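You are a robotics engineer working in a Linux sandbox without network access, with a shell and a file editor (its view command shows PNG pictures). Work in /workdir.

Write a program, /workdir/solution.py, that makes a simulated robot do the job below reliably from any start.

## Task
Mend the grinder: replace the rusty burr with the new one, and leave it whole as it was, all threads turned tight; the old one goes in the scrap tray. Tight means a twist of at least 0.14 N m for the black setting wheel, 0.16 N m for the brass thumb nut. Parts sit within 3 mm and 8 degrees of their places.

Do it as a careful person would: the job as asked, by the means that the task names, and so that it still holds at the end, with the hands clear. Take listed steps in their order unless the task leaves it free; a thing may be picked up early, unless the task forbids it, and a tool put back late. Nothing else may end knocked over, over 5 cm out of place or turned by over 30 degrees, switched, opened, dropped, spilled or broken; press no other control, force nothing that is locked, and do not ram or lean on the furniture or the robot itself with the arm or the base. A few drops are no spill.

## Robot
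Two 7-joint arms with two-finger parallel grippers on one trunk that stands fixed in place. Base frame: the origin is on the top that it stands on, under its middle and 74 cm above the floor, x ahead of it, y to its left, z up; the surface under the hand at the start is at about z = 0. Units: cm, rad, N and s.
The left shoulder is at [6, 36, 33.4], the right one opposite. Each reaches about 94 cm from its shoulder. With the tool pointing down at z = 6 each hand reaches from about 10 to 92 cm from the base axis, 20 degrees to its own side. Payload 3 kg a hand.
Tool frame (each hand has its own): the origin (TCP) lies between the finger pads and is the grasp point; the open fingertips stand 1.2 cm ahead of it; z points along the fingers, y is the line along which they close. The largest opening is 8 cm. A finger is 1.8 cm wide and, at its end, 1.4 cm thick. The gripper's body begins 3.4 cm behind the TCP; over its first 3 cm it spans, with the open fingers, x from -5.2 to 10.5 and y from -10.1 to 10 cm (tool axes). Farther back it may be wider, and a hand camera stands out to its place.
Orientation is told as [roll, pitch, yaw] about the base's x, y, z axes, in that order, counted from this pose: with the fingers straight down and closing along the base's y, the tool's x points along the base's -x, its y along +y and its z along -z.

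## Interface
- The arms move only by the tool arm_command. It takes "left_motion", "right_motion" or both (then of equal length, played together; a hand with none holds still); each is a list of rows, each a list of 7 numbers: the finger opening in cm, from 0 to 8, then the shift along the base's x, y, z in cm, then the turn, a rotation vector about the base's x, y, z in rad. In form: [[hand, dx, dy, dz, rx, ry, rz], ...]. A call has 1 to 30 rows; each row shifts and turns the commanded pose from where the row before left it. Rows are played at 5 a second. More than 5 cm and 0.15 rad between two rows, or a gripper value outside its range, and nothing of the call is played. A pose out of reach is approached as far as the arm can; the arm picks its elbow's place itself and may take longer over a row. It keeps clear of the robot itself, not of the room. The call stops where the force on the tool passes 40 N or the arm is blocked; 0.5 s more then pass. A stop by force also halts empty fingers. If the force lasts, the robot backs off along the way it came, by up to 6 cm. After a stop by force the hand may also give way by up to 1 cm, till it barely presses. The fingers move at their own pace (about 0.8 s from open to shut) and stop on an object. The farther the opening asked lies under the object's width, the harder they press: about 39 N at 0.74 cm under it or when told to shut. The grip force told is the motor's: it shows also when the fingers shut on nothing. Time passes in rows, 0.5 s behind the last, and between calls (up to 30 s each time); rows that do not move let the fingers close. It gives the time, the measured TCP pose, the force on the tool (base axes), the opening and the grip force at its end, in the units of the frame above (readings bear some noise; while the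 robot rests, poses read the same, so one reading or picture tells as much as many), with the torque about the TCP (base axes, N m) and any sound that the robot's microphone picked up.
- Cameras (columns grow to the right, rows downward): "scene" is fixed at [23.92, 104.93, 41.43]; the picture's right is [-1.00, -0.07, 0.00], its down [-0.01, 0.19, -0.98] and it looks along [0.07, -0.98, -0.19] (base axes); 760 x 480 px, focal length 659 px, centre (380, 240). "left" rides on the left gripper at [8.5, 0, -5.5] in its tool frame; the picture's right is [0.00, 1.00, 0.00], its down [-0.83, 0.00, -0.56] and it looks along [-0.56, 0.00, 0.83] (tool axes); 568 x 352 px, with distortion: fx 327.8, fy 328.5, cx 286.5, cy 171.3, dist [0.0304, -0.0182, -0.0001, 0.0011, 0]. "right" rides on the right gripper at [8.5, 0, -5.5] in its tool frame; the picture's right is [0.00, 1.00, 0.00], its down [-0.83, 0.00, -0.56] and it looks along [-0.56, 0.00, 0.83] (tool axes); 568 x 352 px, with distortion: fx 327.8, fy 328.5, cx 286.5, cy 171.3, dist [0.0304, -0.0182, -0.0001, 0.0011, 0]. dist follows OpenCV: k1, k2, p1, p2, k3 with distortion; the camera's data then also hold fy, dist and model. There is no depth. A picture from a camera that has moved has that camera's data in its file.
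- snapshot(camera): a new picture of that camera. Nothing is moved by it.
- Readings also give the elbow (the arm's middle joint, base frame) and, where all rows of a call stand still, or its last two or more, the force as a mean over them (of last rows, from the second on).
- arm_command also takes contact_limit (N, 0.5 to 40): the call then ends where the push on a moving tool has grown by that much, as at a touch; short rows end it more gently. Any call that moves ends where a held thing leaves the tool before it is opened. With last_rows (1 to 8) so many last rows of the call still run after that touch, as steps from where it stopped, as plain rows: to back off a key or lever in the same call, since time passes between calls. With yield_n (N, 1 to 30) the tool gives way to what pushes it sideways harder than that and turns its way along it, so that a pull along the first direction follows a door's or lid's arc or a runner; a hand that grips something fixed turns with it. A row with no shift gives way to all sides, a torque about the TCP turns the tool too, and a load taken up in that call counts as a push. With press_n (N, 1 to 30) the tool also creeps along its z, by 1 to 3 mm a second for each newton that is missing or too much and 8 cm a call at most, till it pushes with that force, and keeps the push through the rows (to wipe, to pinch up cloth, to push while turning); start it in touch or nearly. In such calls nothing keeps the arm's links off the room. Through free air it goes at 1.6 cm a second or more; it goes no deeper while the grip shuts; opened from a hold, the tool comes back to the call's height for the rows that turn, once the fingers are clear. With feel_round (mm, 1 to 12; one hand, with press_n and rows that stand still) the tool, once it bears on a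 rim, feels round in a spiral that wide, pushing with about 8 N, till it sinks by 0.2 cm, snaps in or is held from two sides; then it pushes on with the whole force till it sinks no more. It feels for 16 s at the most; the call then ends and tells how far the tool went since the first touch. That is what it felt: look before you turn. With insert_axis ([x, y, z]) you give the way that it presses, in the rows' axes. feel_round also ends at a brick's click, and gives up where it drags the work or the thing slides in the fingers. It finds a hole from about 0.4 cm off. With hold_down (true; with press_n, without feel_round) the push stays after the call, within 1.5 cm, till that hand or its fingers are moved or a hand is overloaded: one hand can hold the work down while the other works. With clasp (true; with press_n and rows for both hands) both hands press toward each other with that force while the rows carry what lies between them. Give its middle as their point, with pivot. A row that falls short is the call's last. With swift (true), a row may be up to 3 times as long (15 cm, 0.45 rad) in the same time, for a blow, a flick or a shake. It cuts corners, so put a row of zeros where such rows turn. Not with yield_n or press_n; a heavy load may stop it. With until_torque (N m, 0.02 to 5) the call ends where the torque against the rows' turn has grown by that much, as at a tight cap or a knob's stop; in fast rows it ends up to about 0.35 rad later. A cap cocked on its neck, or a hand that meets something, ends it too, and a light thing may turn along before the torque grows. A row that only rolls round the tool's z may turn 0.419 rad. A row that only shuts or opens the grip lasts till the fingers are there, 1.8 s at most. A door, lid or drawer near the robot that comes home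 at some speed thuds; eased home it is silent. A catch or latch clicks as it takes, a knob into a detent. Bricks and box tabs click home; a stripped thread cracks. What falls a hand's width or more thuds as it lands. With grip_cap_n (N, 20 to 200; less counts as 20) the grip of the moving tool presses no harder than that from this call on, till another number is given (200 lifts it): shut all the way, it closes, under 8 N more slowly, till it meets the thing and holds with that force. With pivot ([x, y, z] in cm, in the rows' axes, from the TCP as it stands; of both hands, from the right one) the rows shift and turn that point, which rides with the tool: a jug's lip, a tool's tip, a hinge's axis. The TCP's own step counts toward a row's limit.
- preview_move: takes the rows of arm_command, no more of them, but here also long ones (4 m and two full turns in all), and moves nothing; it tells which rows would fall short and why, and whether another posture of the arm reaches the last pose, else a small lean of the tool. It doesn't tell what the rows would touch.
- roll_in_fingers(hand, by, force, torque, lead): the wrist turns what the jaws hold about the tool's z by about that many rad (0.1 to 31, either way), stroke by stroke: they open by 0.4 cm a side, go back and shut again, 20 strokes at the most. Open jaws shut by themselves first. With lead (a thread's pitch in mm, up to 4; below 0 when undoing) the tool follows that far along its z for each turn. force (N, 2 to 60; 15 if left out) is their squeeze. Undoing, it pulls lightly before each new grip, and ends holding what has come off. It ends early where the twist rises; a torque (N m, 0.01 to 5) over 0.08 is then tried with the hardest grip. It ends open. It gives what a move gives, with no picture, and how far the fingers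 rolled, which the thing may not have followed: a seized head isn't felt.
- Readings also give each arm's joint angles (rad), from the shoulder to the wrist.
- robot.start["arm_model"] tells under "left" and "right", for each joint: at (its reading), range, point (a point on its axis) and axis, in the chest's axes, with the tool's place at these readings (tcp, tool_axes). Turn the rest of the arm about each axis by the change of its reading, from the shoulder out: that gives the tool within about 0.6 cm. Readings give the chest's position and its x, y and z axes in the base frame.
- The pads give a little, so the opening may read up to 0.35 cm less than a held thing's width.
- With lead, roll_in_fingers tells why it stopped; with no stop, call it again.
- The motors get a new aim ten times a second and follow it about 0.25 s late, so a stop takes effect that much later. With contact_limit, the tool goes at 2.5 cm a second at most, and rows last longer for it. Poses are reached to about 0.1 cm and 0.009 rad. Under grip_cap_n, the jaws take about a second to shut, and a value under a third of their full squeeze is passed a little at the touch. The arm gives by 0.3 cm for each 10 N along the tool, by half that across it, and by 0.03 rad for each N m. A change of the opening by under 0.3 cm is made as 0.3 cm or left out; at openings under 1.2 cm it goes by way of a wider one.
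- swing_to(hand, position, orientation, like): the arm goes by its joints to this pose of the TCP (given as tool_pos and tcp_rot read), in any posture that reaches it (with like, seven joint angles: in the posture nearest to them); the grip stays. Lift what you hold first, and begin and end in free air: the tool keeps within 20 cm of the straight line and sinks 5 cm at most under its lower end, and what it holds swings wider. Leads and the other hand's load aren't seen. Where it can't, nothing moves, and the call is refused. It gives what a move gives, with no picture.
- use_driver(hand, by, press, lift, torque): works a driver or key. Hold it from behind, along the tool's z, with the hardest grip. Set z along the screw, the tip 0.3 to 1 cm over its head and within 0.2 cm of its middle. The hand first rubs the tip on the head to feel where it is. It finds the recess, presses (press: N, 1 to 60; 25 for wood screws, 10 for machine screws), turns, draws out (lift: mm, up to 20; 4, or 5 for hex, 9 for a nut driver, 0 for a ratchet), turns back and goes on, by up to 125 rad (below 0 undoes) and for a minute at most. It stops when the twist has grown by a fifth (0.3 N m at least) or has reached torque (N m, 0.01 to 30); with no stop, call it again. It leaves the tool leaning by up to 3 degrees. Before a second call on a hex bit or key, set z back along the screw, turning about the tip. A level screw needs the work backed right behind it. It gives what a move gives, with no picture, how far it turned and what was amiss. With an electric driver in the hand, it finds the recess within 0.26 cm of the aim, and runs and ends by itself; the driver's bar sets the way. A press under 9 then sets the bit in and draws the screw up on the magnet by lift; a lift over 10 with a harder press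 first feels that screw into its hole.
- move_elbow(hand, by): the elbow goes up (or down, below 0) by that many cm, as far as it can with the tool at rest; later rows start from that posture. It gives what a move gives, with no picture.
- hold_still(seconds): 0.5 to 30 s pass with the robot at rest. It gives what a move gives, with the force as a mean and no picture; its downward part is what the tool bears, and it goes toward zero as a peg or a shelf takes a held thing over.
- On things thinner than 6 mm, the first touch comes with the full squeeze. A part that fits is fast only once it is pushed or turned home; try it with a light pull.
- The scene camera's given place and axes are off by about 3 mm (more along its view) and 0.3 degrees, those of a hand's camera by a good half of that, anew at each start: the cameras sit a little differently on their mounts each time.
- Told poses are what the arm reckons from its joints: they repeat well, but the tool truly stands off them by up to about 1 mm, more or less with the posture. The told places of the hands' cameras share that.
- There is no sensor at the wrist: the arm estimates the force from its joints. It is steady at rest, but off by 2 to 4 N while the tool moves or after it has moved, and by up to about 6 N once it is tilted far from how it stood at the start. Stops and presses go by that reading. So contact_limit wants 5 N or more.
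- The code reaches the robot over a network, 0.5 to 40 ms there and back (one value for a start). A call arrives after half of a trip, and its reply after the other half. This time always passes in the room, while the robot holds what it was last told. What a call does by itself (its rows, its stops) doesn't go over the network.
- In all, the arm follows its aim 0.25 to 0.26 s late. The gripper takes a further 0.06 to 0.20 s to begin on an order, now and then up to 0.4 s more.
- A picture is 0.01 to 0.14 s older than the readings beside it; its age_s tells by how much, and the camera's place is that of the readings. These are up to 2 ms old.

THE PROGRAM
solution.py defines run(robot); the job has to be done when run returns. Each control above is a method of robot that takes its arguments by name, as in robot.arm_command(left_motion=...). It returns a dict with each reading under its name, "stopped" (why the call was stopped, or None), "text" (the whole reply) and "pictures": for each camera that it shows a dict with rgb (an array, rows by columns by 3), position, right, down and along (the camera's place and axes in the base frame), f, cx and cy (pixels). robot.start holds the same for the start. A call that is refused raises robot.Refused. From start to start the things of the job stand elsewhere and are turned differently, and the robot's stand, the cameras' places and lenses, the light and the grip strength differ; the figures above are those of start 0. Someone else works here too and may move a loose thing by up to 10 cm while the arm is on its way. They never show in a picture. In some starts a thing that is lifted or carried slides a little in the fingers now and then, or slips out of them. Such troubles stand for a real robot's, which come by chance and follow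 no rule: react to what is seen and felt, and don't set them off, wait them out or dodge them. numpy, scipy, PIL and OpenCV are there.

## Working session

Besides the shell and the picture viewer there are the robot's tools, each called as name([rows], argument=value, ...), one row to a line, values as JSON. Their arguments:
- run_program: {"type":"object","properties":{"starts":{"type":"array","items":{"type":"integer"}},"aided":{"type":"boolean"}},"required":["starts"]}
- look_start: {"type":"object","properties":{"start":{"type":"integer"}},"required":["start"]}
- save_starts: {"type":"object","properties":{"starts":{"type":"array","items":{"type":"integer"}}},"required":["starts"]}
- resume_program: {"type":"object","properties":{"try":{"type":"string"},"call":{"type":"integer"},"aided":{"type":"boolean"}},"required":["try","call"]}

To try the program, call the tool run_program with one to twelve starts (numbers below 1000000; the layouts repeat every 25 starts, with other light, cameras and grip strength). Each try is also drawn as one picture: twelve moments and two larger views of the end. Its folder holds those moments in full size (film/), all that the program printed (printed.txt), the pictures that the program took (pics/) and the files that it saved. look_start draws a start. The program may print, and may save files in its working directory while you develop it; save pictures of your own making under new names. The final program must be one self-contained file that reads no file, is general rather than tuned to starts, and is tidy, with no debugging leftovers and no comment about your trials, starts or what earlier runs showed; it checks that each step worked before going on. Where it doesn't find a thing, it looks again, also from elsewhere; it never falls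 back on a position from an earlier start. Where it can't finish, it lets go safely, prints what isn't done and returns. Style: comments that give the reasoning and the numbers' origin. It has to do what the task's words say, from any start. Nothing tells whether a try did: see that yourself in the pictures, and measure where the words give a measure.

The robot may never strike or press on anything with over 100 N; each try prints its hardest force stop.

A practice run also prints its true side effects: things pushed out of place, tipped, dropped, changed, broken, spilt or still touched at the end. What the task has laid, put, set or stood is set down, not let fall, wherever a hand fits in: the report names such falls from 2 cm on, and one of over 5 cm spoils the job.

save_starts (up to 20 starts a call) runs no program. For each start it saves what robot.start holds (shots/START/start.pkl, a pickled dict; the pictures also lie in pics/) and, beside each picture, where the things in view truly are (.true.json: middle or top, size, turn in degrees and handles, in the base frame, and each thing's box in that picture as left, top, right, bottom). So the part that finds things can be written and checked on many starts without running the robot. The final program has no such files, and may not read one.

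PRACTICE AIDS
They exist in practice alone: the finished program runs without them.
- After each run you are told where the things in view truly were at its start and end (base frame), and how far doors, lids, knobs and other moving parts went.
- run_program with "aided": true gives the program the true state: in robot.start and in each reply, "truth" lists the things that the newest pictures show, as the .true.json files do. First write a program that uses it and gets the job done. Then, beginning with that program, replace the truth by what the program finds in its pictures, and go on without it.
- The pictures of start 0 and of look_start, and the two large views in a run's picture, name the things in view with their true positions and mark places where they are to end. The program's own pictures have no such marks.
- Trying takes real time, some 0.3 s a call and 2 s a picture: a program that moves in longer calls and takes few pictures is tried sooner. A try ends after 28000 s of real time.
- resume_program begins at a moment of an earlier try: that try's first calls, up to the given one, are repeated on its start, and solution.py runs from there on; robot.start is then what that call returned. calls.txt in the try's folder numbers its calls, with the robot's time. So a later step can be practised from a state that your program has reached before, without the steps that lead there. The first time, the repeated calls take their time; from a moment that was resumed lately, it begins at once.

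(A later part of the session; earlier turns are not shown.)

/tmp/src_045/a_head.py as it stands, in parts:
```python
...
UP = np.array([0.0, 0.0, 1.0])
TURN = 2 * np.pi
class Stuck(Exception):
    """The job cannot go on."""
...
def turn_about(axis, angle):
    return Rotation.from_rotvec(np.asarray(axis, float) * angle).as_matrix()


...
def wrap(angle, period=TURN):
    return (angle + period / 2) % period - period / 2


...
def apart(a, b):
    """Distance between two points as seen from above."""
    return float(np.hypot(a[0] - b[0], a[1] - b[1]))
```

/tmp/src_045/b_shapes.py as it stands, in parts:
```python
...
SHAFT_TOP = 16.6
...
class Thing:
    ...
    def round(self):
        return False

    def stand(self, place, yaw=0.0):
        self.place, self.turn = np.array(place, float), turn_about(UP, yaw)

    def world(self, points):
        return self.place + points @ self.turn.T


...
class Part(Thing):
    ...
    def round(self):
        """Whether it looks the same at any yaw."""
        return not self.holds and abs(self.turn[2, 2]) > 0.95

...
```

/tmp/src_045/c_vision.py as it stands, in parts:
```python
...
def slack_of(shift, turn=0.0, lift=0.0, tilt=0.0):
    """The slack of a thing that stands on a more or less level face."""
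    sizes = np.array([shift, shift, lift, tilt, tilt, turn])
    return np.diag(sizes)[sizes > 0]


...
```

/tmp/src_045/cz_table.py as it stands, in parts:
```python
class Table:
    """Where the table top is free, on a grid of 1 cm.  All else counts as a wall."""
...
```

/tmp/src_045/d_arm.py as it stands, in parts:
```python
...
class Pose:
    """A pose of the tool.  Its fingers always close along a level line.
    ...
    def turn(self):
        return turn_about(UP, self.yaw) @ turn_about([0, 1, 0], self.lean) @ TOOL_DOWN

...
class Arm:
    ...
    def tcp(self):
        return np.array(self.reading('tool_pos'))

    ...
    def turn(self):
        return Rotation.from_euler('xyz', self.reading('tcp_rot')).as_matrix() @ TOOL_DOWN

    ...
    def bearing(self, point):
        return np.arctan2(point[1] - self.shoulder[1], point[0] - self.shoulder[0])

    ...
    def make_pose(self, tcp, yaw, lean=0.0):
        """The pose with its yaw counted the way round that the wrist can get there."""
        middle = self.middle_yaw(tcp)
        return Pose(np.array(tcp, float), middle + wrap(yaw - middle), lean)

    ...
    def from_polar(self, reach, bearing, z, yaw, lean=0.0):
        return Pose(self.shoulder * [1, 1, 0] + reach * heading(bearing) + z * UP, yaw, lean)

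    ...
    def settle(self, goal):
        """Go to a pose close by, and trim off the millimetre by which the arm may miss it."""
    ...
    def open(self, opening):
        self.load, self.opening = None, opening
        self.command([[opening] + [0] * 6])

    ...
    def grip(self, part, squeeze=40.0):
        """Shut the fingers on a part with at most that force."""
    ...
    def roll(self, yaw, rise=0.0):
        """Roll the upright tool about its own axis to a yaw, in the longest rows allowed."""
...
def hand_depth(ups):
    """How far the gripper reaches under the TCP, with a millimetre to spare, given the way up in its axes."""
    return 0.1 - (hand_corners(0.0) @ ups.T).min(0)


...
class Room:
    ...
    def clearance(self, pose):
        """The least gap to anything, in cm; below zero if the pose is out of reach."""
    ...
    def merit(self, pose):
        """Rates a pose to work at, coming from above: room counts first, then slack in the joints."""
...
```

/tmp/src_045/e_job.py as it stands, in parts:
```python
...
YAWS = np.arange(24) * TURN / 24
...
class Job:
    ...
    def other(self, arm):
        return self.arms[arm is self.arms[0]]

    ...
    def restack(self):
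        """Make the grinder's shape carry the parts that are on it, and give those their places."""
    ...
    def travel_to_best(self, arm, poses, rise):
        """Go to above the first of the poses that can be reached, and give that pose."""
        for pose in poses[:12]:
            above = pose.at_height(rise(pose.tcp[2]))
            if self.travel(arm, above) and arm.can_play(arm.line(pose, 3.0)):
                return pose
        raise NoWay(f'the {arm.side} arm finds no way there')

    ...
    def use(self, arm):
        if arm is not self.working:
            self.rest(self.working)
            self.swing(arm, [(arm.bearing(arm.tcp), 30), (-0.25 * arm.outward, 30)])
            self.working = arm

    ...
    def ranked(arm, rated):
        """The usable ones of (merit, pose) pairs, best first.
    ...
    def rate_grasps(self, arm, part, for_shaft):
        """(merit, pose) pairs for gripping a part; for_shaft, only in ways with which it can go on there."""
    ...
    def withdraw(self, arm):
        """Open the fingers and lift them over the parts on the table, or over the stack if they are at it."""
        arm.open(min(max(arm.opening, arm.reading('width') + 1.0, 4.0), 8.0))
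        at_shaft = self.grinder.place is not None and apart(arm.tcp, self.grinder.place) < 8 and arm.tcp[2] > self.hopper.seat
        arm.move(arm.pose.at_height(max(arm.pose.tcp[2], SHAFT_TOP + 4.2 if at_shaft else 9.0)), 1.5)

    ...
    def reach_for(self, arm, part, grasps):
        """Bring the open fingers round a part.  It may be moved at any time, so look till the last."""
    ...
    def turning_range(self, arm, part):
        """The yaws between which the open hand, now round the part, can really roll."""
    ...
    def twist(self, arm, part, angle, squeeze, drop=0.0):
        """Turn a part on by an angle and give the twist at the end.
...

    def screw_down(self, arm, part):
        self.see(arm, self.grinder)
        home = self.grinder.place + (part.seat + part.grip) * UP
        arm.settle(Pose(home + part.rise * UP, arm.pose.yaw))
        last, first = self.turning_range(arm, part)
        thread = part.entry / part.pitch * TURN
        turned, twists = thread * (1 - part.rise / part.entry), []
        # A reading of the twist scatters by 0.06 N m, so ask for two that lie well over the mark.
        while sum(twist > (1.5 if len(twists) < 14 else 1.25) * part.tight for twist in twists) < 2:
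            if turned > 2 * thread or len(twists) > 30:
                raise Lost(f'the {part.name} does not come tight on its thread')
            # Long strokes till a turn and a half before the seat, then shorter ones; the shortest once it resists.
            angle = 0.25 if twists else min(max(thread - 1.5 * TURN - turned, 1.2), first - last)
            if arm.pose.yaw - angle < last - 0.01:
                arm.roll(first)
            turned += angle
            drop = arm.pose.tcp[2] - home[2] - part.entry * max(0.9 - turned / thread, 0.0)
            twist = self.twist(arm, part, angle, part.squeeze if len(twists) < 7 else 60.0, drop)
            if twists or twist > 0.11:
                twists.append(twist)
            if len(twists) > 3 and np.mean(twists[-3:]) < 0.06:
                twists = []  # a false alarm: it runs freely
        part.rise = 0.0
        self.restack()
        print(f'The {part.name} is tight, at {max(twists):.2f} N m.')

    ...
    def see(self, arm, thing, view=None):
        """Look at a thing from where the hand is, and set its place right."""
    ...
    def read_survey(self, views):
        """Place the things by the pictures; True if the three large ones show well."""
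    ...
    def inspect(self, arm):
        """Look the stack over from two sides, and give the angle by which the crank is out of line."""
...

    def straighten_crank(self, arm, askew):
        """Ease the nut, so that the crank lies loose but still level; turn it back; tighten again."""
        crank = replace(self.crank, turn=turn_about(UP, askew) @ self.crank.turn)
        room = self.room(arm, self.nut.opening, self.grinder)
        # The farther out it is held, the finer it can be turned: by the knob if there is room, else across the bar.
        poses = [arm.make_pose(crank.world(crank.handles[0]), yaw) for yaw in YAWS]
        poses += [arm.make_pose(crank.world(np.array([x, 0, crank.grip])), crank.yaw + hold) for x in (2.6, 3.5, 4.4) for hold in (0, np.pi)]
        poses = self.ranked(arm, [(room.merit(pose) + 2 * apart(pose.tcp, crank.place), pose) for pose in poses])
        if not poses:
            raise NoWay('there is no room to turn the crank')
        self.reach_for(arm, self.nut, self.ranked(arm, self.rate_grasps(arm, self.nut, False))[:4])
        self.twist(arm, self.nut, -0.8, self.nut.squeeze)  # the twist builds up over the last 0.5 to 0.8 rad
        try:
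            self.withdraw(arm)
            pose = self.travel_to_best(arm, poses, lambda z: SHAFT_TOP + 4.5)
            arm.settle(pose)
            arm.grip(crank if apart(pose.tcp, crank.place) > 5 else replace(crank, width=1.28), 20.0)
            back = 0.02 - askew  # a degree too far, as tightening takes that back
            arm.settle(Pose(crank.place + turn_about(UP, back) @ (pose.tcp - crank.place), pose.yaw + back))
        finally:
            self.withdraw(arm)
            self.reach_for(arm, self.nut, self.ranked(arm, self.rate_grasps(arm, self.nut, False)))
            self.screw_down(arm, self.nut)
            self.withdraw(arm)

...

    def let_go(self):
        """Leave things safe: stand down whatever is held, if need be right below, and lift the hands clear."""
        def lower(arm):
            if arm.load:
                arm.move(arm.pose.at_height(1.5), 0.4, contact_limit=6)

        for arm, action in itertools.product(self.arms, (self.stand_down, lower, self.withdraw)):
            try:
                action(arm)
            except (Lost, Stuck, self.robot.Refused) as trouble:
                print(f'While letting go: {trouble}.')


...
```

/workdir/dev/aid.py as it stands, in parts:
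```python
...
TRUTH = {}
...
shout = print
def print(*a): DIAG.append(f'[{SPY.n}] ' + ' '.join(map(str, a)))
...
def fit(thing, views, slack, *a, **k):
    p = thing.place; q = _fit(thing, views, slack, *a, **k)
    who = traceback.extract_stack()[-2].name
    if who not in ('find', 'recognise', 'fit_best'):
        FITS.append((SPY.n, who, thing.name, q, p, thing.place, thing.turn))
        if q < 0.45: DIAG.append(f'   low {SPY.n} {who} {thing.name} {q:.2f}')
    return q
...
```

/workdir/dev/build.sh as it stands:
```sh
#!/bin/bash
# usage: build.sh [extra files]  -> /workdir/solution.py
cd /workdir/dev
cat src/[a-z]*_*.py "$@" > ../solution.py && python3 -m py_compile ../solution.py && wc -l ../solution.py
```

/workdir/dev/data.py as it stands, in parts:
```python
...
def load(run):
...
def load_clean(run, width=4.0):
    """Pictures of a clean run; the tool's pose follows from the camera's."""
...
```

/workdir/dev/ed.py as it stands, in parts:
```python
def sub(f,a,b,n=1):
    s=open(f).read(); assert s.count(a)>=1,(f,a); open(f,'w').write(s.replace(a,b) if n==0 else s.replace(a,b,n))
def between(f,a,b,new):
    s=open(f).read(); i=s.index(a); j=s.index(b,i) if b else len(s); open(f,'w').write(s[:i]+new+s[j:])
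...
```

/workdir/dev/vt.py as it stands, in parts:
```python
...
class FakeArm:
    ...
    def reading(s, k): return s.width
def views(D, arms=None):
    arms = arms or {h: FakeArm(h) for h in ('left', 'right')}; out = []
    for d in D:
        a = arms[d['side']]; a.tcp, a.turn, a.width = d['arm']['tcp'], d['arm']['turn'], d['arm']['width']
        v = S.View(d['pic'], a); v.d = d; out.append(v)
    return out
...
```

```bash
cd /workdir; cat > dev/mkres2.py <<'EOF'
"""python3 dev/mkres2.py RUN... -> dev/res_blob.py: the survey's results of clean runs, for experiments that resume them"""
import sys,zlib,base64,json; sys.path.insert(0,'/workdir/dev')
from vt import *
from data import load_clean
blobs=[]
for name in sys.argv[1:]:
    run='/workdir/runs/'+name; k=int(run.split('start')[1]); st=pickle.load(open(f'/workdir/shots/{k%25}/start.pkl','rb'))
    class R: start=st
    j=S.Job(R); D=load_clean(run); arms={h:FakeArm(h) for h in ('left','right')}
    n=[i for i,d in enumerate(D) if d['arm']['tcp'][2]<30][0]; V=views(D[:n+5],arms); j.read_survey(V[:n]); m=D[n]['side']
    for size in (1.0,0.3): q=S.fit(j.grinder,V[n:n+5],S.slack_of(size,size/5),learn_mount=True)
    j.restack(); print(name,n,m,q,j.grinder.place,np.degrees(j.grinder.yaw))
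    blobs.append(dict(table={k:np.asarray(v).tolist() for k,v in j.table.__dict__.items() if k!='views'},belief={t.name:(t.place.tolist(),t.turn.tolist()) for t in (j.grinder,j.tray,j.board,*j.parts)},
       mount={h:a.mount.tolist() for h,a in arms.items()},cast={h:a.cast.tolist() for h,a in arms.items()},mechanic=m))
open('/workdir/dev/res_blob.py','w').write('''

import json, zlib, base64
BLOBS = json.loads(zlib.decompress(base64.b64decode(%r)))
class Blob(Job):
    def restore(self):
        B = min(BLOBS, key=lambda B: apart(B['belief']['grinder'][0], self.robot.start[B['mechanic'] + '_tool_pos']))
        self.table = Table.__new__(Table); self.table.__dict__.update({k: np.array(v) for k, v in B['table'].items()})
        for t in (self.grinder, self.tray, self.board, *self.parts): t.place, t.turn = map(np.array, B['belief'][t.name])
        for a in self.arms: a.mount[:] = B['mount'][a.side]; a.cast = np.array(B['cast'][a.side])
        self.working = self.mechanic = self.arms[B['mechanic'] == 'right']
        self.rusty.mounted, self.new.mounted = False, True; self.rusty.stand(self.tray.place + 0.4 * UP); self.restack()
''' % base64.b64encode(zlib.compress(json.dumps(blobs).encode())).decode())
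EOF
python3 dev/mkres2.py 045_start141 045_start142 045_start145 045_start147
cat > dev/x_crank.py <<'EOF'


def st(tag):
    c, b, n = TRUTH['crank'], TRUTH['grinder body'], TRUTH['brass thumb nut']
    shout(tag, 'crank %.0f body %.0f %s nut %.0f' % ((c['yaw'] - b['yaw'] + 180) % 360 - 180, b['yaw'], b['centre'][:2], n['yaw']))
class X(Blob):
    def tw(self, angle, squeeze):
        t = self.twist(self.mechanic, self.nut, angle, squeeze); st('  twist %.2f rad %d N -> %.2f' % (angle, squeeze, t))
    def at_nut(self):
        arm = self.mechanic; self.reach_for(arm, self.nut, self.ranked(arm, self.rate_grasps(arm, self.nut, False)))
        last, first = self.turning_range(arm, self.nut); arm.roll(first)
    def turn_back(self, askew, to):
        arm = self.mechanic
        crank = replace(self.crank, turn=turn_about(UP, askew) @ self.crank.turn)
        room = self.room(arm, self.nut.opening, self.grinder)
        poses = [arm.make_pose(crank.world(crank.handles[0]), yaw) for yaw in YAWS]
        poses += [arm.make_pose(crank.world(np.array([x, 0, crank.grip])), crank.yaw + hold) for x in (2.6, 3.5, 4.4) for hold in (0, np.pi)]
        poses = self.ranked(arm, [(room.merit(pose) + 2 * apart(pose.tcp, crank.place), pose) for pose in poses])
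        self.withdraw(arm)
        pose = self.travel_to_best(arm, poses, lambda z: SHAFT_TOP + 4.5)
        arm.settle(pose)
        arm.grip(crank if apart(pose.tcp, crank.place) > 5 else replace(crank, width=1.28), 40.0); st('  gripped r %.1f yaw %.2f' % (apart(pose.tcp, crank.place), wrap(pose.yaw - crank.yaw)))
        back = to - askew
        arm.settle(Pose(crank.place + turn_about(UP, back) @ (pose.tcp - crank.place), pose.yaw + back)); st('  turned F %s' % arm.reading('ft_force'))
        self.withdraw(arm); st('  let go')
    def go(self):
        arm = self.mechanic
        a = self.inspect(arm); st('seen %.1f' % np.degrees(a))
        self.at_nut()
        for _ in range(3): self.tw(0.3, 60)
        self.turn_back(a, 0.03)
        self.at_nut()
        for f in (20, 20, 20, 27, 27, 27, 33, 33, 40, 40): self.tw(0.15, f)
        self.withdraw(arm); a = self.inspect(arm); st('seen %.1f' % np.degrees(a))
    def steps(self):
        yield 'restore', self.restore
        yield 'go', self.go
JOB = X
EOF
dev/build.sh aid.py res_blob.py x_crank.py
```

```text
045_start141 4 left 0.6589987099334602 [25.34 -4.82  0.  ] -85.33204546254301
045_start142 4 right 0.6137071791932249 [16.96 13.87  0.  ] -58.63590115627862
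045_start145 4 left 0.6447451379879522 [ 17.82 -16.2    0.  ] -85.24481442504333
045_start147 4 left 0.657147449971193 [ 22.42 -13.64   0.  ] -43.97710123178741
2059 ../solution.py
```

resume_program(try="045_start142", call=477, aided=true)

```text
start 142: the program ran to its end; ended at 752 s after 100 calls; force stops 1, the hardest at 40 N; side effects: none; picture: runs/046_start142/film.png
truly, at the start (base frame, cm): grinder body middle [17.1, 14.0, 8.3], turned -59.0 degrees; new burr middle [34.5, 27.1, 1.9], turned -100.0 degrees; brass hopper middle [17.1, 14.0, 10.0], turned -59.0 degrees; crank middle [19.0, 10.9, 16.3], turned -59.0 degrees; black setting wheel middle [17.1, 14.0, 13.7], turned -59.0 degrees; brass thumb nut middle [17.1, 14.0, 16.4], turned -59.0 degrees; rusty burr middle [17.1, 14.0, 9.0], turned -59.0 degrees; scrap top [37.0, -25.7, 0.4], turned -92.0 degrees; spice grinder leaflet middle [59.9, 1.1, 13.3], turned -95.0 degrees; coffee maker water tank middle [84.0, 0.2, 27.7], turned 180.0 degrees; scrap tray middle [37.0, -25.7, 1.1], turned -92.0 degrees; spares board middle [34.5, 27.1, 0.5], turned -100.0 degrees
truly, at the end (base frame, cm): grinder body middle [17.1, 13.9, 8.3], turned -59.0 degrees; new burr middle [17.1, 13.9, 9.0], turned -85.0 degrees; brass hopper middle [17.2, 13.9, 10.0], turned -59.0 degrees; crank middle [19.0, 10.8, 16.3], turned -59.0 degrees; black setting wheel middle [17.1, 13.9, 13.7], turned 90.0 degrees; brass thumb nut middle [17.1, 13.9, 16.4], turned -73.0 degrees; rusty burr middle [36.9, -25.8, 1.7], turned -31.0 degrees; scrap top [37.0, -25.7, 0.4], turned -92.0 degrees; spares board middle [34.5, 27.1, 0.5], turned -100.0 degrees
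seen -7.3 crank -7 body -59 [17.1, 13.9] nut -66
  twist 0.30 rad 60 N -> 0.33 crank -8 body -59 [17.1, 13.9] nut -79
  twist 0.30 rad 60 N -> 0.03 crank -8 body -59 [17.1, 13.9] nut -79
  twist 0.30 rad 60 N -> 0.28 crank -8 body -59 [17.1, 13.9] nut -80
  gripped r 7.1 yaw -1.46 crank -8 body -59 [17.1, 13.9] nut -80
  turned F [-5.5, -5.5, 0.3] crank 0 body -59 [17.1, 13.9] nut -72
  let go crank 0 body -59 [17.1, 13.9] nut -72
  twist 0.15 rad 20 N -> 0.19 crank 0 body -59 [17.1, 13.9] nut -72
  twist 0.15 rad 20 N -> 0.07 crank 0 body -59 [17.1, 13.9] nut -72
  twist 0.15 rad 20 N -> 0.03 crank 0 body -59 [17.1, 13.9] nut -72
  twist 0.15 rad 27 N -> 0.05 crank 0 body -59 [17.1, 13.9] nut -72
  twist 0.15 rad 27 N -> 0.27 crank 0 body -59 [17.1, 13.9] nut -72
  twist 0.15 rad 27 N -> 0.09 crank 0 body -59 [17.1, 13.9] nut -72
  twist 0.15 rad 33 N -> 0.14 crank 0 body -59 [17.1, 13.9] nut -72
  twist 0.15 rad 33 N -> 0.29 crank 0 body -59 [17.1, 13.9] nut -72
  twist 0.15 rad 40 N -> 0.23 crank 0 body -59 [17.1, 13.9] nut -73
  twist 0.15 rad 40 N -> 0.21 crank 0 body -59 [17.1, 13.9] nut -73
seen -0.4 crank 0 body -59 [17.1, 13.9] nut -73
DONE cpu 7
```

resume_program(try="045_start145", call=468, aided=true)

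```text
start 145: the program ran to its end; ended at 751 s after 100 calls; force stops 0; side effects: none; picture: runs/047_start145/film.png
truly, at the start (base frame, cm): grinder body middle [17.8, -16.2, 8.3], turned -85.0 degrees; new burr middle [9.2, 8.1, 1.9], turned 47.0 degrees; brass hopper middle [17.8, -16.2, 10.0], turned -85.0 degrees; crank middle [18.1, -19.8, 16.3], turned -85.0 degrees; black setting wheel middle [17.8, -16.2, 13.7], turned -85.0 degrees; brass thumb nut middle [17.8, -16.2, 16.4], turned -85.0 degrees; scrap top [52.3, -25.9, 0.4], turned -55.0 degrees; coffee maker brew button middle [59.0, 27.2, 37.2], slid to -0.0 (shut 0.0, open 0.3); spice grinder leaflet middle [51.8, 3.1, 13.3], turned -47.0 degrees; coffee maker water tank middle [66.3, 24.2, 27.7], turned -135.0 degrees; coffee maker power button middle [63.3, 31.5, 37.2], slid to -0.0 (shut 0.0, open 0.3)
truly, at the end (base frame, cm): grinder body middle [17.8, -16.2, 8.3], turned -85.0 degrees; new burr middle [17.7, -16.2, 9.0], turned 47.0 degrees; brass hopper middle [17.7, -16.2, 10.0], turned -85.0 degrees; crank middle [17.6, -19.9, 16.3], turned -92.0 degrees; black setting wheel middle [17.8, -16.2, 13.7], turned 174.0 degrees; brass thumb nut middle [17.8, -16.2, 16.4], turned 156.0 degrees; rusty burr middle [52.2, -25.6, 1.7], turned 95.0 degrees; scrap top [52.3, -25.9, 0.4], turned -55.0 degrees; spares board middle [12.6, 6.9, 0.5], turned -58.0 degrees; spice grinder leaflet middle [51.8, 3.1, 13.3], turned -47.0 degrees; scrap tray middle [52.3, -25.9, 1.1], turned -55.0 degrees
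truly, parts that move: coffee maker brew button slides from 0 (shut) to 3 (open) mm: -0 at the start, -0 to -0 on the way, -0 at the end; coffee maker power button slides from 0 (shut) to 3 (open) mm: -0 at the start, -0 to -0 on the way, -0 at the end; coffee maker lid turns from 0 (shut) to 85 (open) degrees: -0 at the start, -0 to -0 on the way, -0 at the end
seen -6.9 crank -7 body -85 [17.8, -16.2] nut 169
  twist 0.30 rad 60 N -> 0.27 crank -7 body -85 [17.8, -16.2] nut 161
  twist 0.30 rad 60 N -> 0.03 crank -7 body -85 [17.8, -16.2] nut 161
  twist 0.30 rad 60 N -> 0.25 crank -7 body -85 [17.8, -16.2] nut 161
  gripped r 7.1 yaw -0.22 crank -7 body -85 [17.8, -16.2] nut 161
  turned F [-9.8, 2.3, 0.1] crank 0 body -85 [17.8, -16.2] nut 168
  let go crank 0 body -85 [17.8, -16.2] nut 168
  twist 0.15 rad 20 N -> 0.24 crank 0 body -85 [17.8, -16.2] nut 168
  twist 0.15 rad 20 N -> 0.15 crank 0 body -85 [17.8, -16.2] nut 168
  twist 0.15 rad 20 N -> 0.14 crank 0 body -85 [17.8, -16.2] nut 168
  twist 0.15 rad 27 N -> 0.16 crank 0 body -85 [17.8, -16.2] nut 168
  twist 0.15 rad 27 N -> 0.19 crank 0 body -85 [17.8, -16.2] nut 168
  twist 0.15 rad 27 N -> 0.05 crank 0 body -85 [17.8, -16.2] nut 168
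  twist 0.15 rad 33 N -> 0.15 crank 0 body -85 [17.8, -16.2] nut 168
  twist 0.15 rad 33 N -> 0.27 crank -4 body -85 [17.8, -16.2] nut 164
  twist 0.15 rad 40 N -> 0.39 crank -7 body -85 [17.8, -16.2] nut 156
  twist 0.15 rad 40 N -> 0.21 crank -7 body -85 [17.8, -16.2] nut 156
seen -6.7 crank -7 body -85 [17.8, -16.2] nut 156
DONE cpu 6
```

```bash
cd /workdir
python3 - <<'EOF'
import re
s=open('/workdir/dev/x_crank.py').read()
a=s.index("    def go(self):"); b=s.index("    def steps(self):")
s=s[:a]+'''    def go(self):
        arm = self.mechanic
        for angle in (0.04, 0.06):
            a = self.inspect(arm); st('seen %.1f' % np.degrees(a))
            self.at_nut()
            for _ in range(4): self.tw(0.3, 60)
            self.turn_back(a, 0.06)
            self.at_nut()
            for _ in range(7): self.tw(angle, 60)
            self.withdraw(arm)
'''+s[b:]
open('/workdir/dev/x_crank.py','w').write(s)
EOF
dev/build.sh aid.py res_blob.py x_crank.py; grep -h "stop" runs/046_start142/diag.txt
```

```text
2060 ../solution.py
```

resume_program(try="045_start145", call=468, aided=true)

```text
start 145: the program ran to its end; ended at 822 s after 172 calls; force stops 0; side effects: none; picture: runs/048_start145/film.png
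truly, at the start (base frame, cm): grinder body middle [17.8, -16.2, 8.3], turned -85.0 degrees; new burr middle [9.2, 8.1, 1.9], turned 47.0 degrees; brass hopper middle [17.8, -16.2, 10.0], turned -85.0 degrees; crank middle [18.1, -19.8, 16.3], turned -85.0 degrees; black setting wheel middle [17.8, -16.2, 13.7], turned -85.0 degrees; brass thumb nut middle [17.8, -16.2, 16.4], turned -85.0 degrees; scrap top [52.3, -25.9, 0.4], turned -55.0 degrees; coffee maker brew button middle [59.0, 27.2, 37.2], slid to -0.0 (shut 0.0, open 0.3); spice grinder leaflet middle [51.8, 3.1, 13.3], turned -47.0 degrees; coffee maker water tank middle [66.3, 24.2, 27.7], turned -135.0 degrees; coffee maker power button middle [63.3, 31.5, 37.2], slid to -0.0 (shut 0.0, open 0.3)
truly, at the end (base frame, cm): grinder body middle [17.8, -16.2, 8.3], turned -85.0 degrees; new burr middle [17.8, -16.2, 9.0], turned 47.0 degrees; brass hopper middle [17.7, -16.3, 10.0], turned -85.0 degrees; crank middle [18.1, -19.9, 16.3], turned -85.0 degrees; black setting wheel middle [17.8, -16.2, 13.7], turned -178.0 degrees; brass thumb nut middle [17.8, -16.2, 16.4], turned 166.0 degrees; rusty burr middle [52.2, -25.6, 1.7], turned 95.0 degrees; scrap top [52.3, -25.9, 0.4], turned -55.0 degrees; spares board middle [12.6, 6.9, 0.5], turned -58.0 degrees; spice grinder leaflet middle [51.8, 3.1, 13.3], turned -47.0 degrees; scrap tray middle [52.3, -25.9, 1.1], turned -55.0 degrees
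truly, parts that move: coffee maker brew button slides from 0 (shut) to 3 (open) mm: -0 at the start, -0 to -0 on the way, -0 at the end; coffee maker power button slides from 0 (shut) to 3 (open) mm: -0 at the start, -0 to -0 on the way, -0 at the end
seen -6.8 crank -7 body -85 [17.8, -16.2] nut 169
  twist 0.30 rad 60 N -> 0.30 crank -7 body -85 [17.8, -16.2] nut 160
  twist 0.30 rad 60 N -> 0.06 crank -7 body -85 [17.8, -16.2] nut 160
  twist 0.30 rad 60 N -> 0.28 crank -7 body -85 [17.8, -16.2] nut 160
  twist 0.30 rad 60 N -> 0.13 crank -7 body -85 [17.8, -16.2] nut 160
  gripped r 7.1 yaw -0.23 crank -7 body -85 [17.8, -16.2] nut 160
  turned F [-9.9, 2.4, 2.9] crank 2 body -85 [17.8, -16.2] nut 169
  let go crank 2 body -85 [17.8, -16.2] nut 169
  twist 0.04 rad 60 N -> 0.30 crank 2 body -85 [17.8, -16.2] nut 169
  twist 0.04 rad 60 N -> 0.14 crank 2 body -85 [17.8, -16.2] nut 169
  twist 0.04 rad 60 N -> 0.41 crank 2 body -85 [17.8, -16.2] nut 168
  twist 0.04 rad 60 N -> 0.25 crank 1 body -85 [17.8, -16.2] nut 168
  twist 0.04 rad 60 N -> 0.34 crank 0 body -85 [17.8, -16.2] nut 167
  twist 0.04 rad 60 N -> 0.35 crank 0 body -85 [17.8, -16.2] nut 166
  twist 0.04 rad 60 N -> 0.21 crank 0 body -85 [17.8, -16.2] nut 166
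seen -0.1 crank 0 body -85 [17.8, -16.2] nut 166
  twist 0.30 rad 60 N -> 0.28 crank -6 body -85 [17.8, -16.2] nut 161
  twist 0.30 rad 60 N -> 0.12 crank -6 body -85 [17.8, -16.2] nut 160
  twist 0.30 rad 60 N -> 0.22 crank -7 body -85 [17.8, -16.2] nut 159
  twist 0.30 rad 60 N -> 0.15 crank -7 body -85 [17.8, -16.2] nut 159
  gripped r 7.1 yaw -0.34 crank -3 body -85 [17.8, -16.2] nut 163
  turned F [-9.6, 4.4, 4.6] crank 3 body -85 [17.8, -16.2] nut 169
  let go crank 3 body -85 [17.8, -16.2] nut 169
  twist 0.06 rad 60 N -> 0.30 crank 3 body -85 [17.8, -16.2] nut 169
  twist 0.06 rad 60 N -> 0.19 crank 2 body -85 [17.8, -16.2] nut 168
  twist 0.06 rad 60 N -> 0.35 crank 1 body -85 [17.8, -16.2] nut 167
  twist 0.06 rad 60 N -> 0.34 crank 0 body -85 [17.8, -16.2] nut 166
  twist 0.06 rad 60 N -> 0.25 crank 0 body -85 [17.8, -16.2] nut 166
  twist 0.06 rad 60 N -> 0.24 crank 0 body -85 [17.8, -16.2] nut 166
  twist 0.06 rad 60 N -> 0.20 crank 0 body -85 [17.8, -16.2] nut 166
DONE cpu 9
```

```bash
cd /workdir; cat > /tmp/e1.py <<'EOF'
import sys; sys.path.insert(0,'/workdir/dev')
from ed import *
sub(E,'''    def screw_down(self, arm, part):
        self.see(arm, self.grinder)''','''    def screw_down(self, arm, part, longest=TURN):
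        """Turn a part down its thread till it is tight; the first stroke is that long at most."""
        self.see(arm, self.grinder)''')
sub(E,'''            angle = 0.25 if twists else min(max(thread - 1.5 * TURN - turned, 1.2), first - last)
''','''            angle = min(0.25 if twists else max(thread - 1.5 * TURN - turned, 1.2), first - last, longest)
            longest *= 1.25
''')
between(E,'''    def straighten_crank(self, arm, askew):''','''    def let_go(self):''','''    def tighten_nut(self, arm, longest):
        self.reach_for(arm, self.nut, self.ranked(arm, self.rate_grasps(arm, self.nut, False)))
        self.screw_down(arm, self.nut, longest)
        self.withdraw(arm)

    def straighten_crank(self, arm):
        """Turn the crank back with the nut tight, for screwing that down anew would drag it askew again.

        The nut goes along by those few degrees, so it gets all that the fingers can give before,
        and is tried afterwards with strokes just long enough to build up the twist.
        """
        self.tighten_nut(arm, 0.5)
        askew = self.inspect(arm)
        crank = replace(self.crank, turn=turn_about(UP, askew) @ self.crank.turn)
        room = self.room(arm, crank.opening, self.grinder)
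        # The farther out it is held, the less force it takes: by the knob if there is room, else across the bar.
        poses = [arm.make_pose(crank.world(crank.handles[0]), yaw) for yaw in YAWS]
        poses += [arm.make_pose(crank.world(np.array([x, 0, crank.grip])), crank.yaw + hold) for x in (2.6, 3.5, 4.4) for hold in (0, np.pi)]
        poses = self.ranked(arm, [(room.merit(pose) + 2 * apart(pose.tcp, crank.place), pose) for pose in poses])
        arm.open(crank.opening)
        pose = self.travel_to_best(arm, poses, lambda z: SHAFT_TOP + 4.5)
        lever = apart(pose.tcp, crank.place)
        arm.settle(pose)
        arm.grip(crank if lever > 5 else replace(crank, width=1.28))
        back = -askew - np.sign(askew) * 0.3 / lever  # the arm, the pads and the grinder give by 0.3 cm
        arm.settle(Pose(crank.place + turn_about(UP, back) @ (pose.tcp - crank.place), pose.yaw + back))
        self.withdraw(arm)
        self.tighten_nut(arm, 0.04)

    def check(self):
        """The crank's square hole has 7 degrees of play, and the nut may drag it through that as it comes down."""
        arm = self.mechanic
        self.use(arm)
        for tries_left in range(3, -1, -1):
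            askew = self.inspect(arm)
            if abs(askew) * self.crank.handles[0][0] < 0.3:  # even the knob is within the task's 3 mm
                return
            if tries_left:
                self.straighten_crank(arm)
        raise Stuck(f'the crank stays {abs(np.degrees(askew)):.0f} degrees out of line')

''')
EOF
cat dev/ed.py; python3 /tmp/e1.py; grep -n "def let_go" -B3 -A3 dev/src/e_job.py
cat > /tmp/x.py <<'EOF'
import sys; sys.path.insert(0,'/workdir/dev')
from data import *
np.set_printoptions(precision=1,suppress=True)
run='runs/045_start137'; D=load_clean(run); C=[l.split() for l in open(run+'/calls.txt')]
snaps=[int(c[0]) for c in C if c[-1]=='snapshot']
print(' | '.join(f"{d['n']}:{n} {d['side'][0]} {d['arm']['tcp']}" for n,d in list(zip(snaps,D))))
EOF
python3 /tmp/x.py
```

```text
def sub(f,a,b,n=1):
    s=open(f).read(); assert s.count(a)>=1,(f,a); open(f,'w').write(s.replace(a,b) if n==0 else s.replace(a,b,n))
def between(f,a,b,new):
    s=open(f).read(); i=s.index(a); j=s.index(b,i) if b else len(s); open(f,'w').write(s[:i]+new+s[j:])
A,B,C,T,D,E=['/workdir/dev/src/'+n for n in ('a_head.py','b_shapes.py','c_vision.py','cz_table.py','d_arm.py','e_job.py')]
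827-                self.straighten_crank(arm)
828-        raise Stuck(f'the crank stays {abs(np.degrees(askew)):.0f} degrees out of line')
829-
830:    def let_go(self):
831-        """Leave things safe: stand down whatever is held, if need be right below, and lift the hands clear."""
832-        def lower(arm):
833-            if arm.load:
6:5 l [30. 24. 46.] | 7:6 r [ 30.  -23.9  45.9] | 10:9 l [26. 15. 40.] | 11:10 r [ 26. -15.  40.] | 25:21 r [16.8 12.9 27. ] | 29:24 r [16.8 13.  26.9] | 34:28 r [16.8 12.9 21. ] | 38:31 r [16.8 12.9 21. ] | 41:34 r [16.8 12.9 21. ] | 48:40 r [16.9 13.1 20.9] | 52:43 r [16.9 13.2 16.9] | 103:84 r [17.  13.1 20.8] | 107:88 r [15.   9.7 28.7] | 115:94 r [21.8 22.2  9.7] | 119:98 r [19.2 21.4 10.5] | 127:105 r [16.9 13.1 20.8] | 131:108 r [16.9 13.1 15.6] | 144:120 r [34.  11.1  7.3] | 151:126 r [16.9 13.  20.8] | 155:129 r [16.9 13.  14.3] | 201:170 r [25.  -4.   7.3] | 207:176 r [16.9 13.2 20.7] | 210:179 r [16.9 13.2 13.6] | 227:194 r [34.  19.2 12.5] | 233:200 r [16.9 13.2 20.8] | 236:203 r [16.8 13.2  9.5] | 247:213 r [ 32.9 -20.    7.5] | 252:218 r [ 32.9 -20.1   8.5] | 260:225 r [27.6 31.4  8.5] | 263:228 r [27.8 31.8  2.5] | 274:238 r [16.8 13.1 20.4] | 277:241 r [16.8 13.  19.3] | 292:255 r [34.  19.  12.5] | 295:258 r [34.1 19.1  6.5] | 304:267 r [16.8 13.  25.1] | 307:270 r [16.9 13.1 23.9] | 321:283 r [25.  -3.9  7.3] | 324:286 r [25.  -3.8  1.4] | 331:292 r [28.8 -2.8 28.8] | 335:296 r [22.8 -0.3  9.7] | 340:301 r [17.8 -0.5 10.5] | 346:307 r [19.   0.9  7.4] | 349:310 r [19.   0.9  1.3] | 358:318 r [16.9 13.1 19.9] | 362:322 r [16.8 13.1 18.8] | 368:328 r [16.9 13.1 14.9] | 439:395 r [34.1 11.1  7.4] | 442:398 r [34.  11.2  1.4] | 453:409 r [30.5 13.3 28.8] | 457:413 r [31.5 13.8  9.7] | 462:418 r [36.3 11.  10.4] | 469:424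 r [34.5 11.9  7.4] | 472:427 r [34.5 11.9  1.5] | 484:439 r [31.6 14.6 28.7] | 488:443 r [36.5 13.6  9.6] | 493:448 r [40.5  9.7 10.4] | 500:454 r [34.  15.8  7.7] | 523:476 r [30.2 10.1 28.8] | 528:481 r [34.  15.6  9.7] | 532:485 r [34.  10.  10.5] | 540:492 r [34.  11.4  7.4] | 543:495 r [34.  11.4  1.4] | 551:503 r [16.8 13.1 19.9] | 555:507 r [16.9 13.2 18.9]
```

View /workdir/runs/045_start137/film.png

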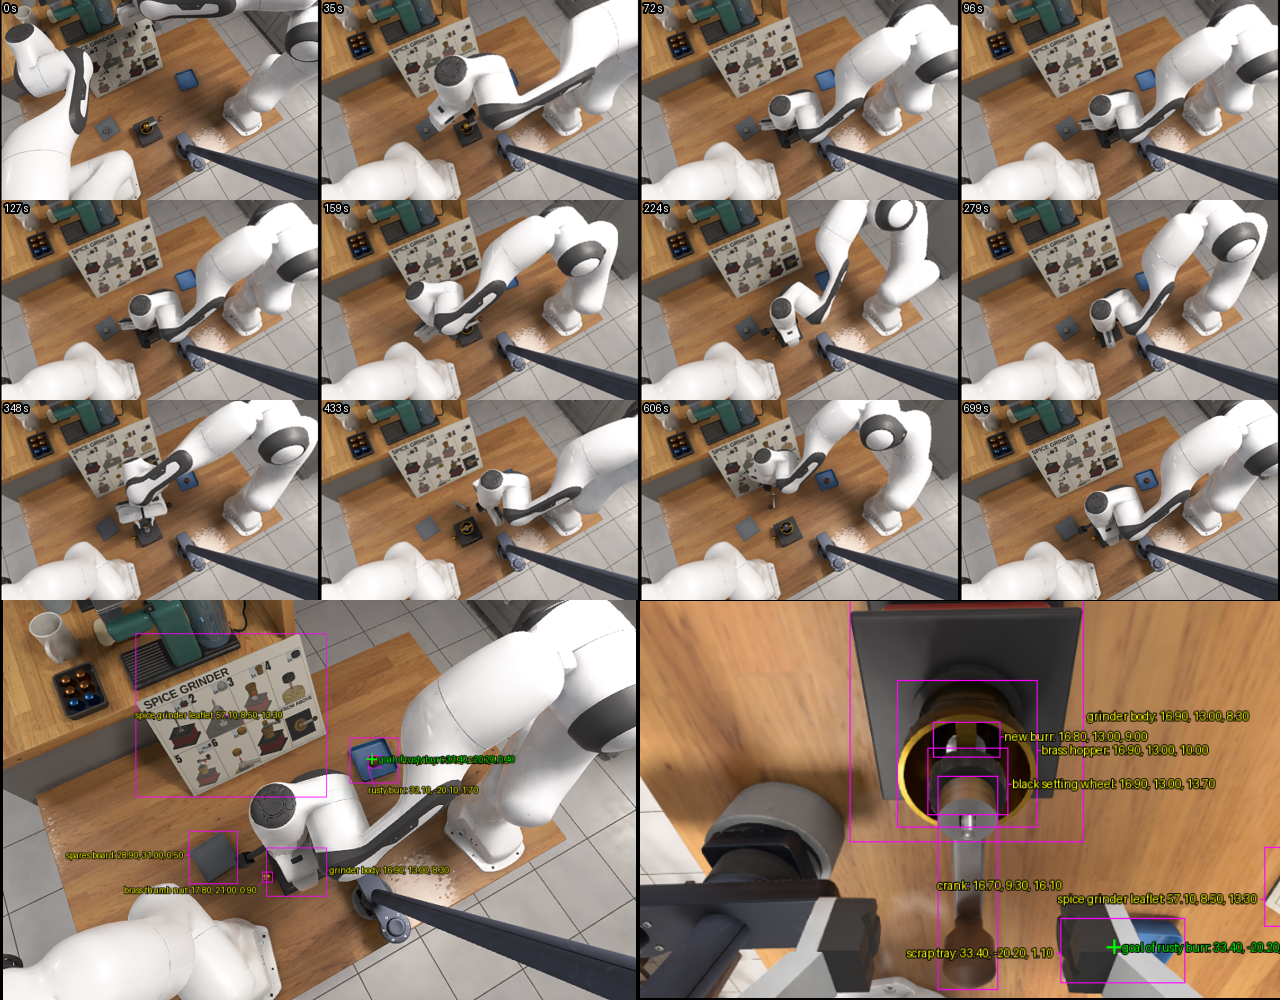

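```bash
cd /workdir; cat > dev/t_tight.py <<'EOF'
import sys; sys.path.insert(0,'/workdir/dev')
from vt import *
from data import load_clean
def job_of(name):
    run='/workdir/runs/'+name; k=int(run.split('start')[1]); st=pickle.load(open(f'/workdir/shots/{k%25}/start.pkl','rb'))
    class R: start=st
    j=S.Job(R); D=load_clean(run); n=[i for i,d in enumerate(D) if d['arm']['tcp'][2]<30][0]; j.read_survey(views(D[:n]))
    j.mechanic=j.working=j.arms[D[n]['side']=='right']; o=j.other(j.mechanic)
    return j
def face(j,arm,p):
    """set the readings as they are when arm works at p and the other rests"""
    o=j.other(arm); away=o.outward*np.clip(np.pi+o.outward*o.bearing(j.grinder.place),1.6,2.4)
    r=dict(arm.reply); r[o.side+'_tool_pos']=o.from_polar(60,away,48,away).tcp.tolist(); r[arm.side+'_tool_pos']=(p+25*S.UP).tolist(); arm.reply=o.reply=r
if __name__=='__main__':
    j=job_of('045_start137'); print(j.grinder.place,np.degrees(j.grinder.yaw),j.board.place)
    j.nut.mounted=False; j.nut.stand([17.8,21,0]); j.new.mounted=False
    for stack in ([j.rusty,j.hopper,j.wheel,j.crank],[]):
        for p in (j.rusty,j.hopper,j.wheel,j.crank):
            p.mounted=p in stack
            if not p.mounted: p.stand([40,-40,0])
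        j.restack()
        for arm in j.arms:
            face(j,arm,j.nut.place); g=j.rate_grasps(arm,j.nut,False); print(len(stack),arm.side,len(g),[(round(m,1),round(q.yaw,1),round(q.lean,1)) for m,q in sorted(g,key=lambda x:-x[0])[:4]])
            for opening in (4.4,3.2):
                room=j.room(arm,opening,j.nut); out=[]
                for yaw in np.arange(72)*S.TURN/72:
                    for lean in np.linspace(-.7,1.15,13):
                        t=S.Pose(S.UP,yaw,lean).turn; pose=arm.make_pose(j.nut.place+max(1.3,S.hand_depth(t[2]))*S.UP,yaw,lean)
                        if pose.tcp[2]<2.2: out.append((room.clearance(pose),room.merit(pose),round(np.degrees(yaw)),lean,pose.tcp[2]))
                print('   ',opening,[tuple(np.round(o,2).tolist()) for o in sorted(out,reverse=True)[:5]])
EOF
python3 dev/t_tight.py
```

```text
[16.8  12.89  0.  ] -91.74051479572266 [28.75 30.7   0.  ]
4 left 0 []
    4.4 [(0.0, -inf, 355.0, 1.0, 2.13), (0.0, -inf, 355.0, 0.84, 1.61), (0.0, -inf, 355.0, 0.69, 1.63), (0.0, -inf, 355.0, 0.53, 1.62), (0.0, -inf, 350.0, 1.0, 2.13)]
    3.2 [(0.0, -inf, 355.0, 1.0, 2.13), (0.0, -inf, 355.0, 0.84, 1.61), (0.0, -inf, 355.0, 0.69, 1.63), (0.0, -inf, 355.0, 0.53, 1.62), (0.0, -inf, 350.0, 1.0, 2.13)]
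4 right 0 []
    4.4 [(0.0, -inf, 355.0, 1.0, 2.13), (0.0, -inf, 355.0, 0.84, 1.61), (0.0, -inf, 355.0, 0.69, 1.63), (0.0, -inf, 355.0, 0.53, 1.62), (0.0, -inf, 355.0, 0.38, 1.57)]
    3.2 [(0.0, -inf, 355.0, 1.0, 2.13), (0.0, -inf, 355.0, 0.84, 1.61), (0.0, -inf, 355.0, 0.69, 1.63), (0.0, -inf, 355.0, 0.53, 1.62), (0.0, -inf, 355.0, 0.38, 1.57)]
0 left 0 []
    4.4 [(0.0, -inf, 355.0, 1.0, 2.13), (0.0, -inf, 355.0, 0.84, 1.61), (0.0, -inf, 355.0, 0.69, 1.63), (0.0, -inf, 355.0, 0.53, 1.62), (0.0, -inf, 350.0, 1.0, 2.13)]
    3.2 [(0.0, -inf, 355.0, 1.0, 2.13), (0.0, -inf, 355.0, 0.84, 1.61), (0.0, -inf, 355.0, 0.69, 1.63), (0.0, -inf, 355.0, 0.53, 1.62), (0.0, -inf, 350.0, 1.0, 2.13)]
0 right 0 []
    4.4 [(0.0, -inf, 355.0, 1.0, 2.13), (0.0, -inf, 355.0, 0.84, 1.61), (0.0, -inf, 355.0, 0.69, 1.63), (0.0, -inf, 355.0, 0.53, 1.62), (0.0, -inf, 355.0, 0.38, 1.57)]
    3.2 [(0.0, -inf, 355.0, 1.0, 2.13), (0.0, -inf, 355.0, 0.84, 1.61), (0.0, -inf, 355.0, 0.69, 1.63), (0.0, -inf, 355.0, 0.53, 1.62), (0.0, -inf, 355.0, 0.38, 1.57)]
```

```bash
cd /workdir; cat > dev/t_land.py <<'EOF'
"""where parts that slipped came to lie, in the grinder's axes"""
import pickle,glob,numpy as np,re
np.set_printoptions(precision=1,suppress=True)
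N={'thumb nut':'brass thumb nut','crank':'crank','setting wheel':'black setting wheel','hopper':'brass hopper','rusty burr':'rusty burr','new burr':'new burr'}
out=[]
for f in sorted(glob.glob('runs/0[2-4]*_start*/log.pkl')):
    try: L=pickle.load(open(f,'rb'))
    except Exception: continue
    for i,e in enumerate(L):
        if 'left the tool' in str(e['reply'].get('stopped')) and 'arms' in e:
            side='left' if 'left_motion' in e['kw'] else 'right'; name=e['arms'][side]['load']
            if not name or 'grinder' not in e['belief']: continue
            g,R=e['belief']['grinder'][:2]; tcp=np.array(e['reply'][side+'_tool_pos']); T=None
            for e2 in L[i+1:i+40]:
                t=[t for t in e2['reply'].get('truth',[]) if t['name']==N[name]]
                if t: T=t[0]
                if 'grip' in (e2.get('why') or []): break
            if T: p=(np.array(T['centre'])-g)@R; print(f[5:-8],name,'hand r %.0f z %.0f'%(np.hypot(*(tcp-g)[:2]),tcp[2]),'| fell %.0f away, box %.1f z %.1f tilt'%(np.hypot(*(np.array(T['centre'])-tcp)[:2]),np.abs(p[:2]).max(),T['centre'][2]),T['tilt'])
EOF
python3 dev/t_land.py | cut -c1-110; grep -c "slipped" runs/0{30,32,36,45}_start*/printed.txt | awk -F: '{s+=$2; n+=($2>0)} END {print s" slips in "n" of "NR}'; cat runs/0{30,32,36,45}_start*/printed.txt | grep Trying | sort | uniq -c | sort -rn
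```

```text
025_start27 thumb nut hand r 17 z 19 | fell 1 away, box 13.3 z 1.3 tilt 90
025_start31 hopper hand r 15 z 24 | fell 15 away, box 10.0 z 2.9 tilt 180
025_start36 setting wheel hand r 0 z 19 | fell 0 away, box 0.1 z 14.2 tilt 0
025_start36 hopper hand r 11 z 23 | fell 6 away, box 13.1 z 2.7 tilt 83
025_start37 crank hand r 1 z 19 | fell 14 away, box 13.9 z 1.9 tilt 2
025_start37 hopper hand r 6 z 24 | fell 11 away, box 15.8 z 2.6 tilt 83
026_start27 crank hand r 17 z 8 | fell 5 away, box 21.2 z 1.3 tilt 77
026_start27 new burr hand r 18 z 6 | fell 1 away, box 17.7 z 1.9 tilt 0
026_start31 setting wheel hand r 21 z 19 | fell 1 away, box 20.3 z 0.6 tilt 0
026_start31 rusty burr hand r 0 z 14 | fell 0 away, box 0.1 z 9.0 tilt 0
026_start36 setting wheel hand r 16 z 4 | fell 0 away, box 13.8 z 0.6 tilt 0
027_start53 hopper hand r 6 z 24 | fell 5 away, box 10.5 z 2.7 tilt 83
027_start53 thumb nut hand r 18 z 16 | fell 4 away, box 15.1 z 0.9 tilt 0
028_start45 setting wheel hand r 15 z 4 | fell 7 away, box 11.5 z 0.6 tilt 0
029_start64 new burr hand r 17 z 6 | fell 0 away, box 16.9 z 1.9 tilt 0
029_start65 crank hand r 16 z 19 | fell 5 away, box 20.3 z 1.3 tilt 77
031_start105 setting wheel hand r 0 z 17 | fell 0 away, box 0.1 z 14.2 tilt 0
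031_start107 hopper hand r 24 z 24 | fell 10 away, box 28.4 z 2.9 tilt 180
031_start107 setting wheel hand r 14 z 18 | fell 1 away, box 14.3 z 0.6 tilt 0
031_start108 hopper hand r 0 z 16 | fell 0 away, box 0.0 z 10.0 tilt 0
031_start108 hopper hand r 10 z 24 | fell 6 away, box 14.5 z 2.7 tilt 83
031_start108 hopper hand r 16 z 24 | fell 21 away, box 24.9 z 2.9 tilt 180
034_start122 setting wheel hand r 16 z 16 | fell 0 away, box 13.1 z 0.6 tilt 0
034_start122 thumb nut hand r 14 z 15 | fell 4 away, box 17.1 z 0.9 tilt 180
035_start88 hopper hand r 0 z 24 | fell 31 away, box 22.7 z 2.7 tilt 83
035_start88 hopper hand r 29 z 11 | fell 4 away, box 23.6 z 2.7 tilt 83
039_start133 hopper hand r 11 z 25 | fell 21 away, box 29.4 z 2.9 tilt 180
039_start83 hopper hand r 13 z 10 | fell 0 away, box 11.5 z 2.9 tilt 0
039_start83 setting wheel hand r 20 z 20 | fell 1 away, box 18.3 z 0.6 tilt 0
041_start133 thumb nut hand r 19 z 7 | fell 1 away, box 14.7 z 1.3 tilt 90
044_start83 thumb nut hand r 14 z 37 | fell 13 away, box 12.3 z 1.5 tilt 139
22 slips in 17 of 48
     16 Trying again: something is in the way of the thumb nut.
      8 Trying again: the crank slipped out of the fingers.
      5 Trying again: the thumb nut slipped out of the fingers.
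      5 Trying again: the crank needs a fresh look.
      3 Trying again: the thumb nut is not where it was.
      3 Trying again: the setting wheel slipped out of the fingers.
      3 Trying again: the hopper slipped out of the fingers.
      3 Trying again: the crank is not where it was.
      2 Trying again: the thumb nut needs a fresh look.
      2 Trying again: the thumb nut has slid in the fingers.
      2 Trying again: the rusty burr slipped out of the fingers.
      2 Trying again: the new burr has slid in the fingers.
      2 Trying again: the hopper needs a fresh look.
      2 Trying again: the fingers met something on their way to the crank.
      1 Trying again: the setting wheel is not where it was.
      1 Trying again: the right arm finds no way there.
      1 Trying again: the new burr slipped out of the fingers.
      1 Trying again: the hopper is not where it was.
      1 Trying again: the hopper has slid in the fingers.
      1 Trying again: the fingers met something on their way to the hopper.
```

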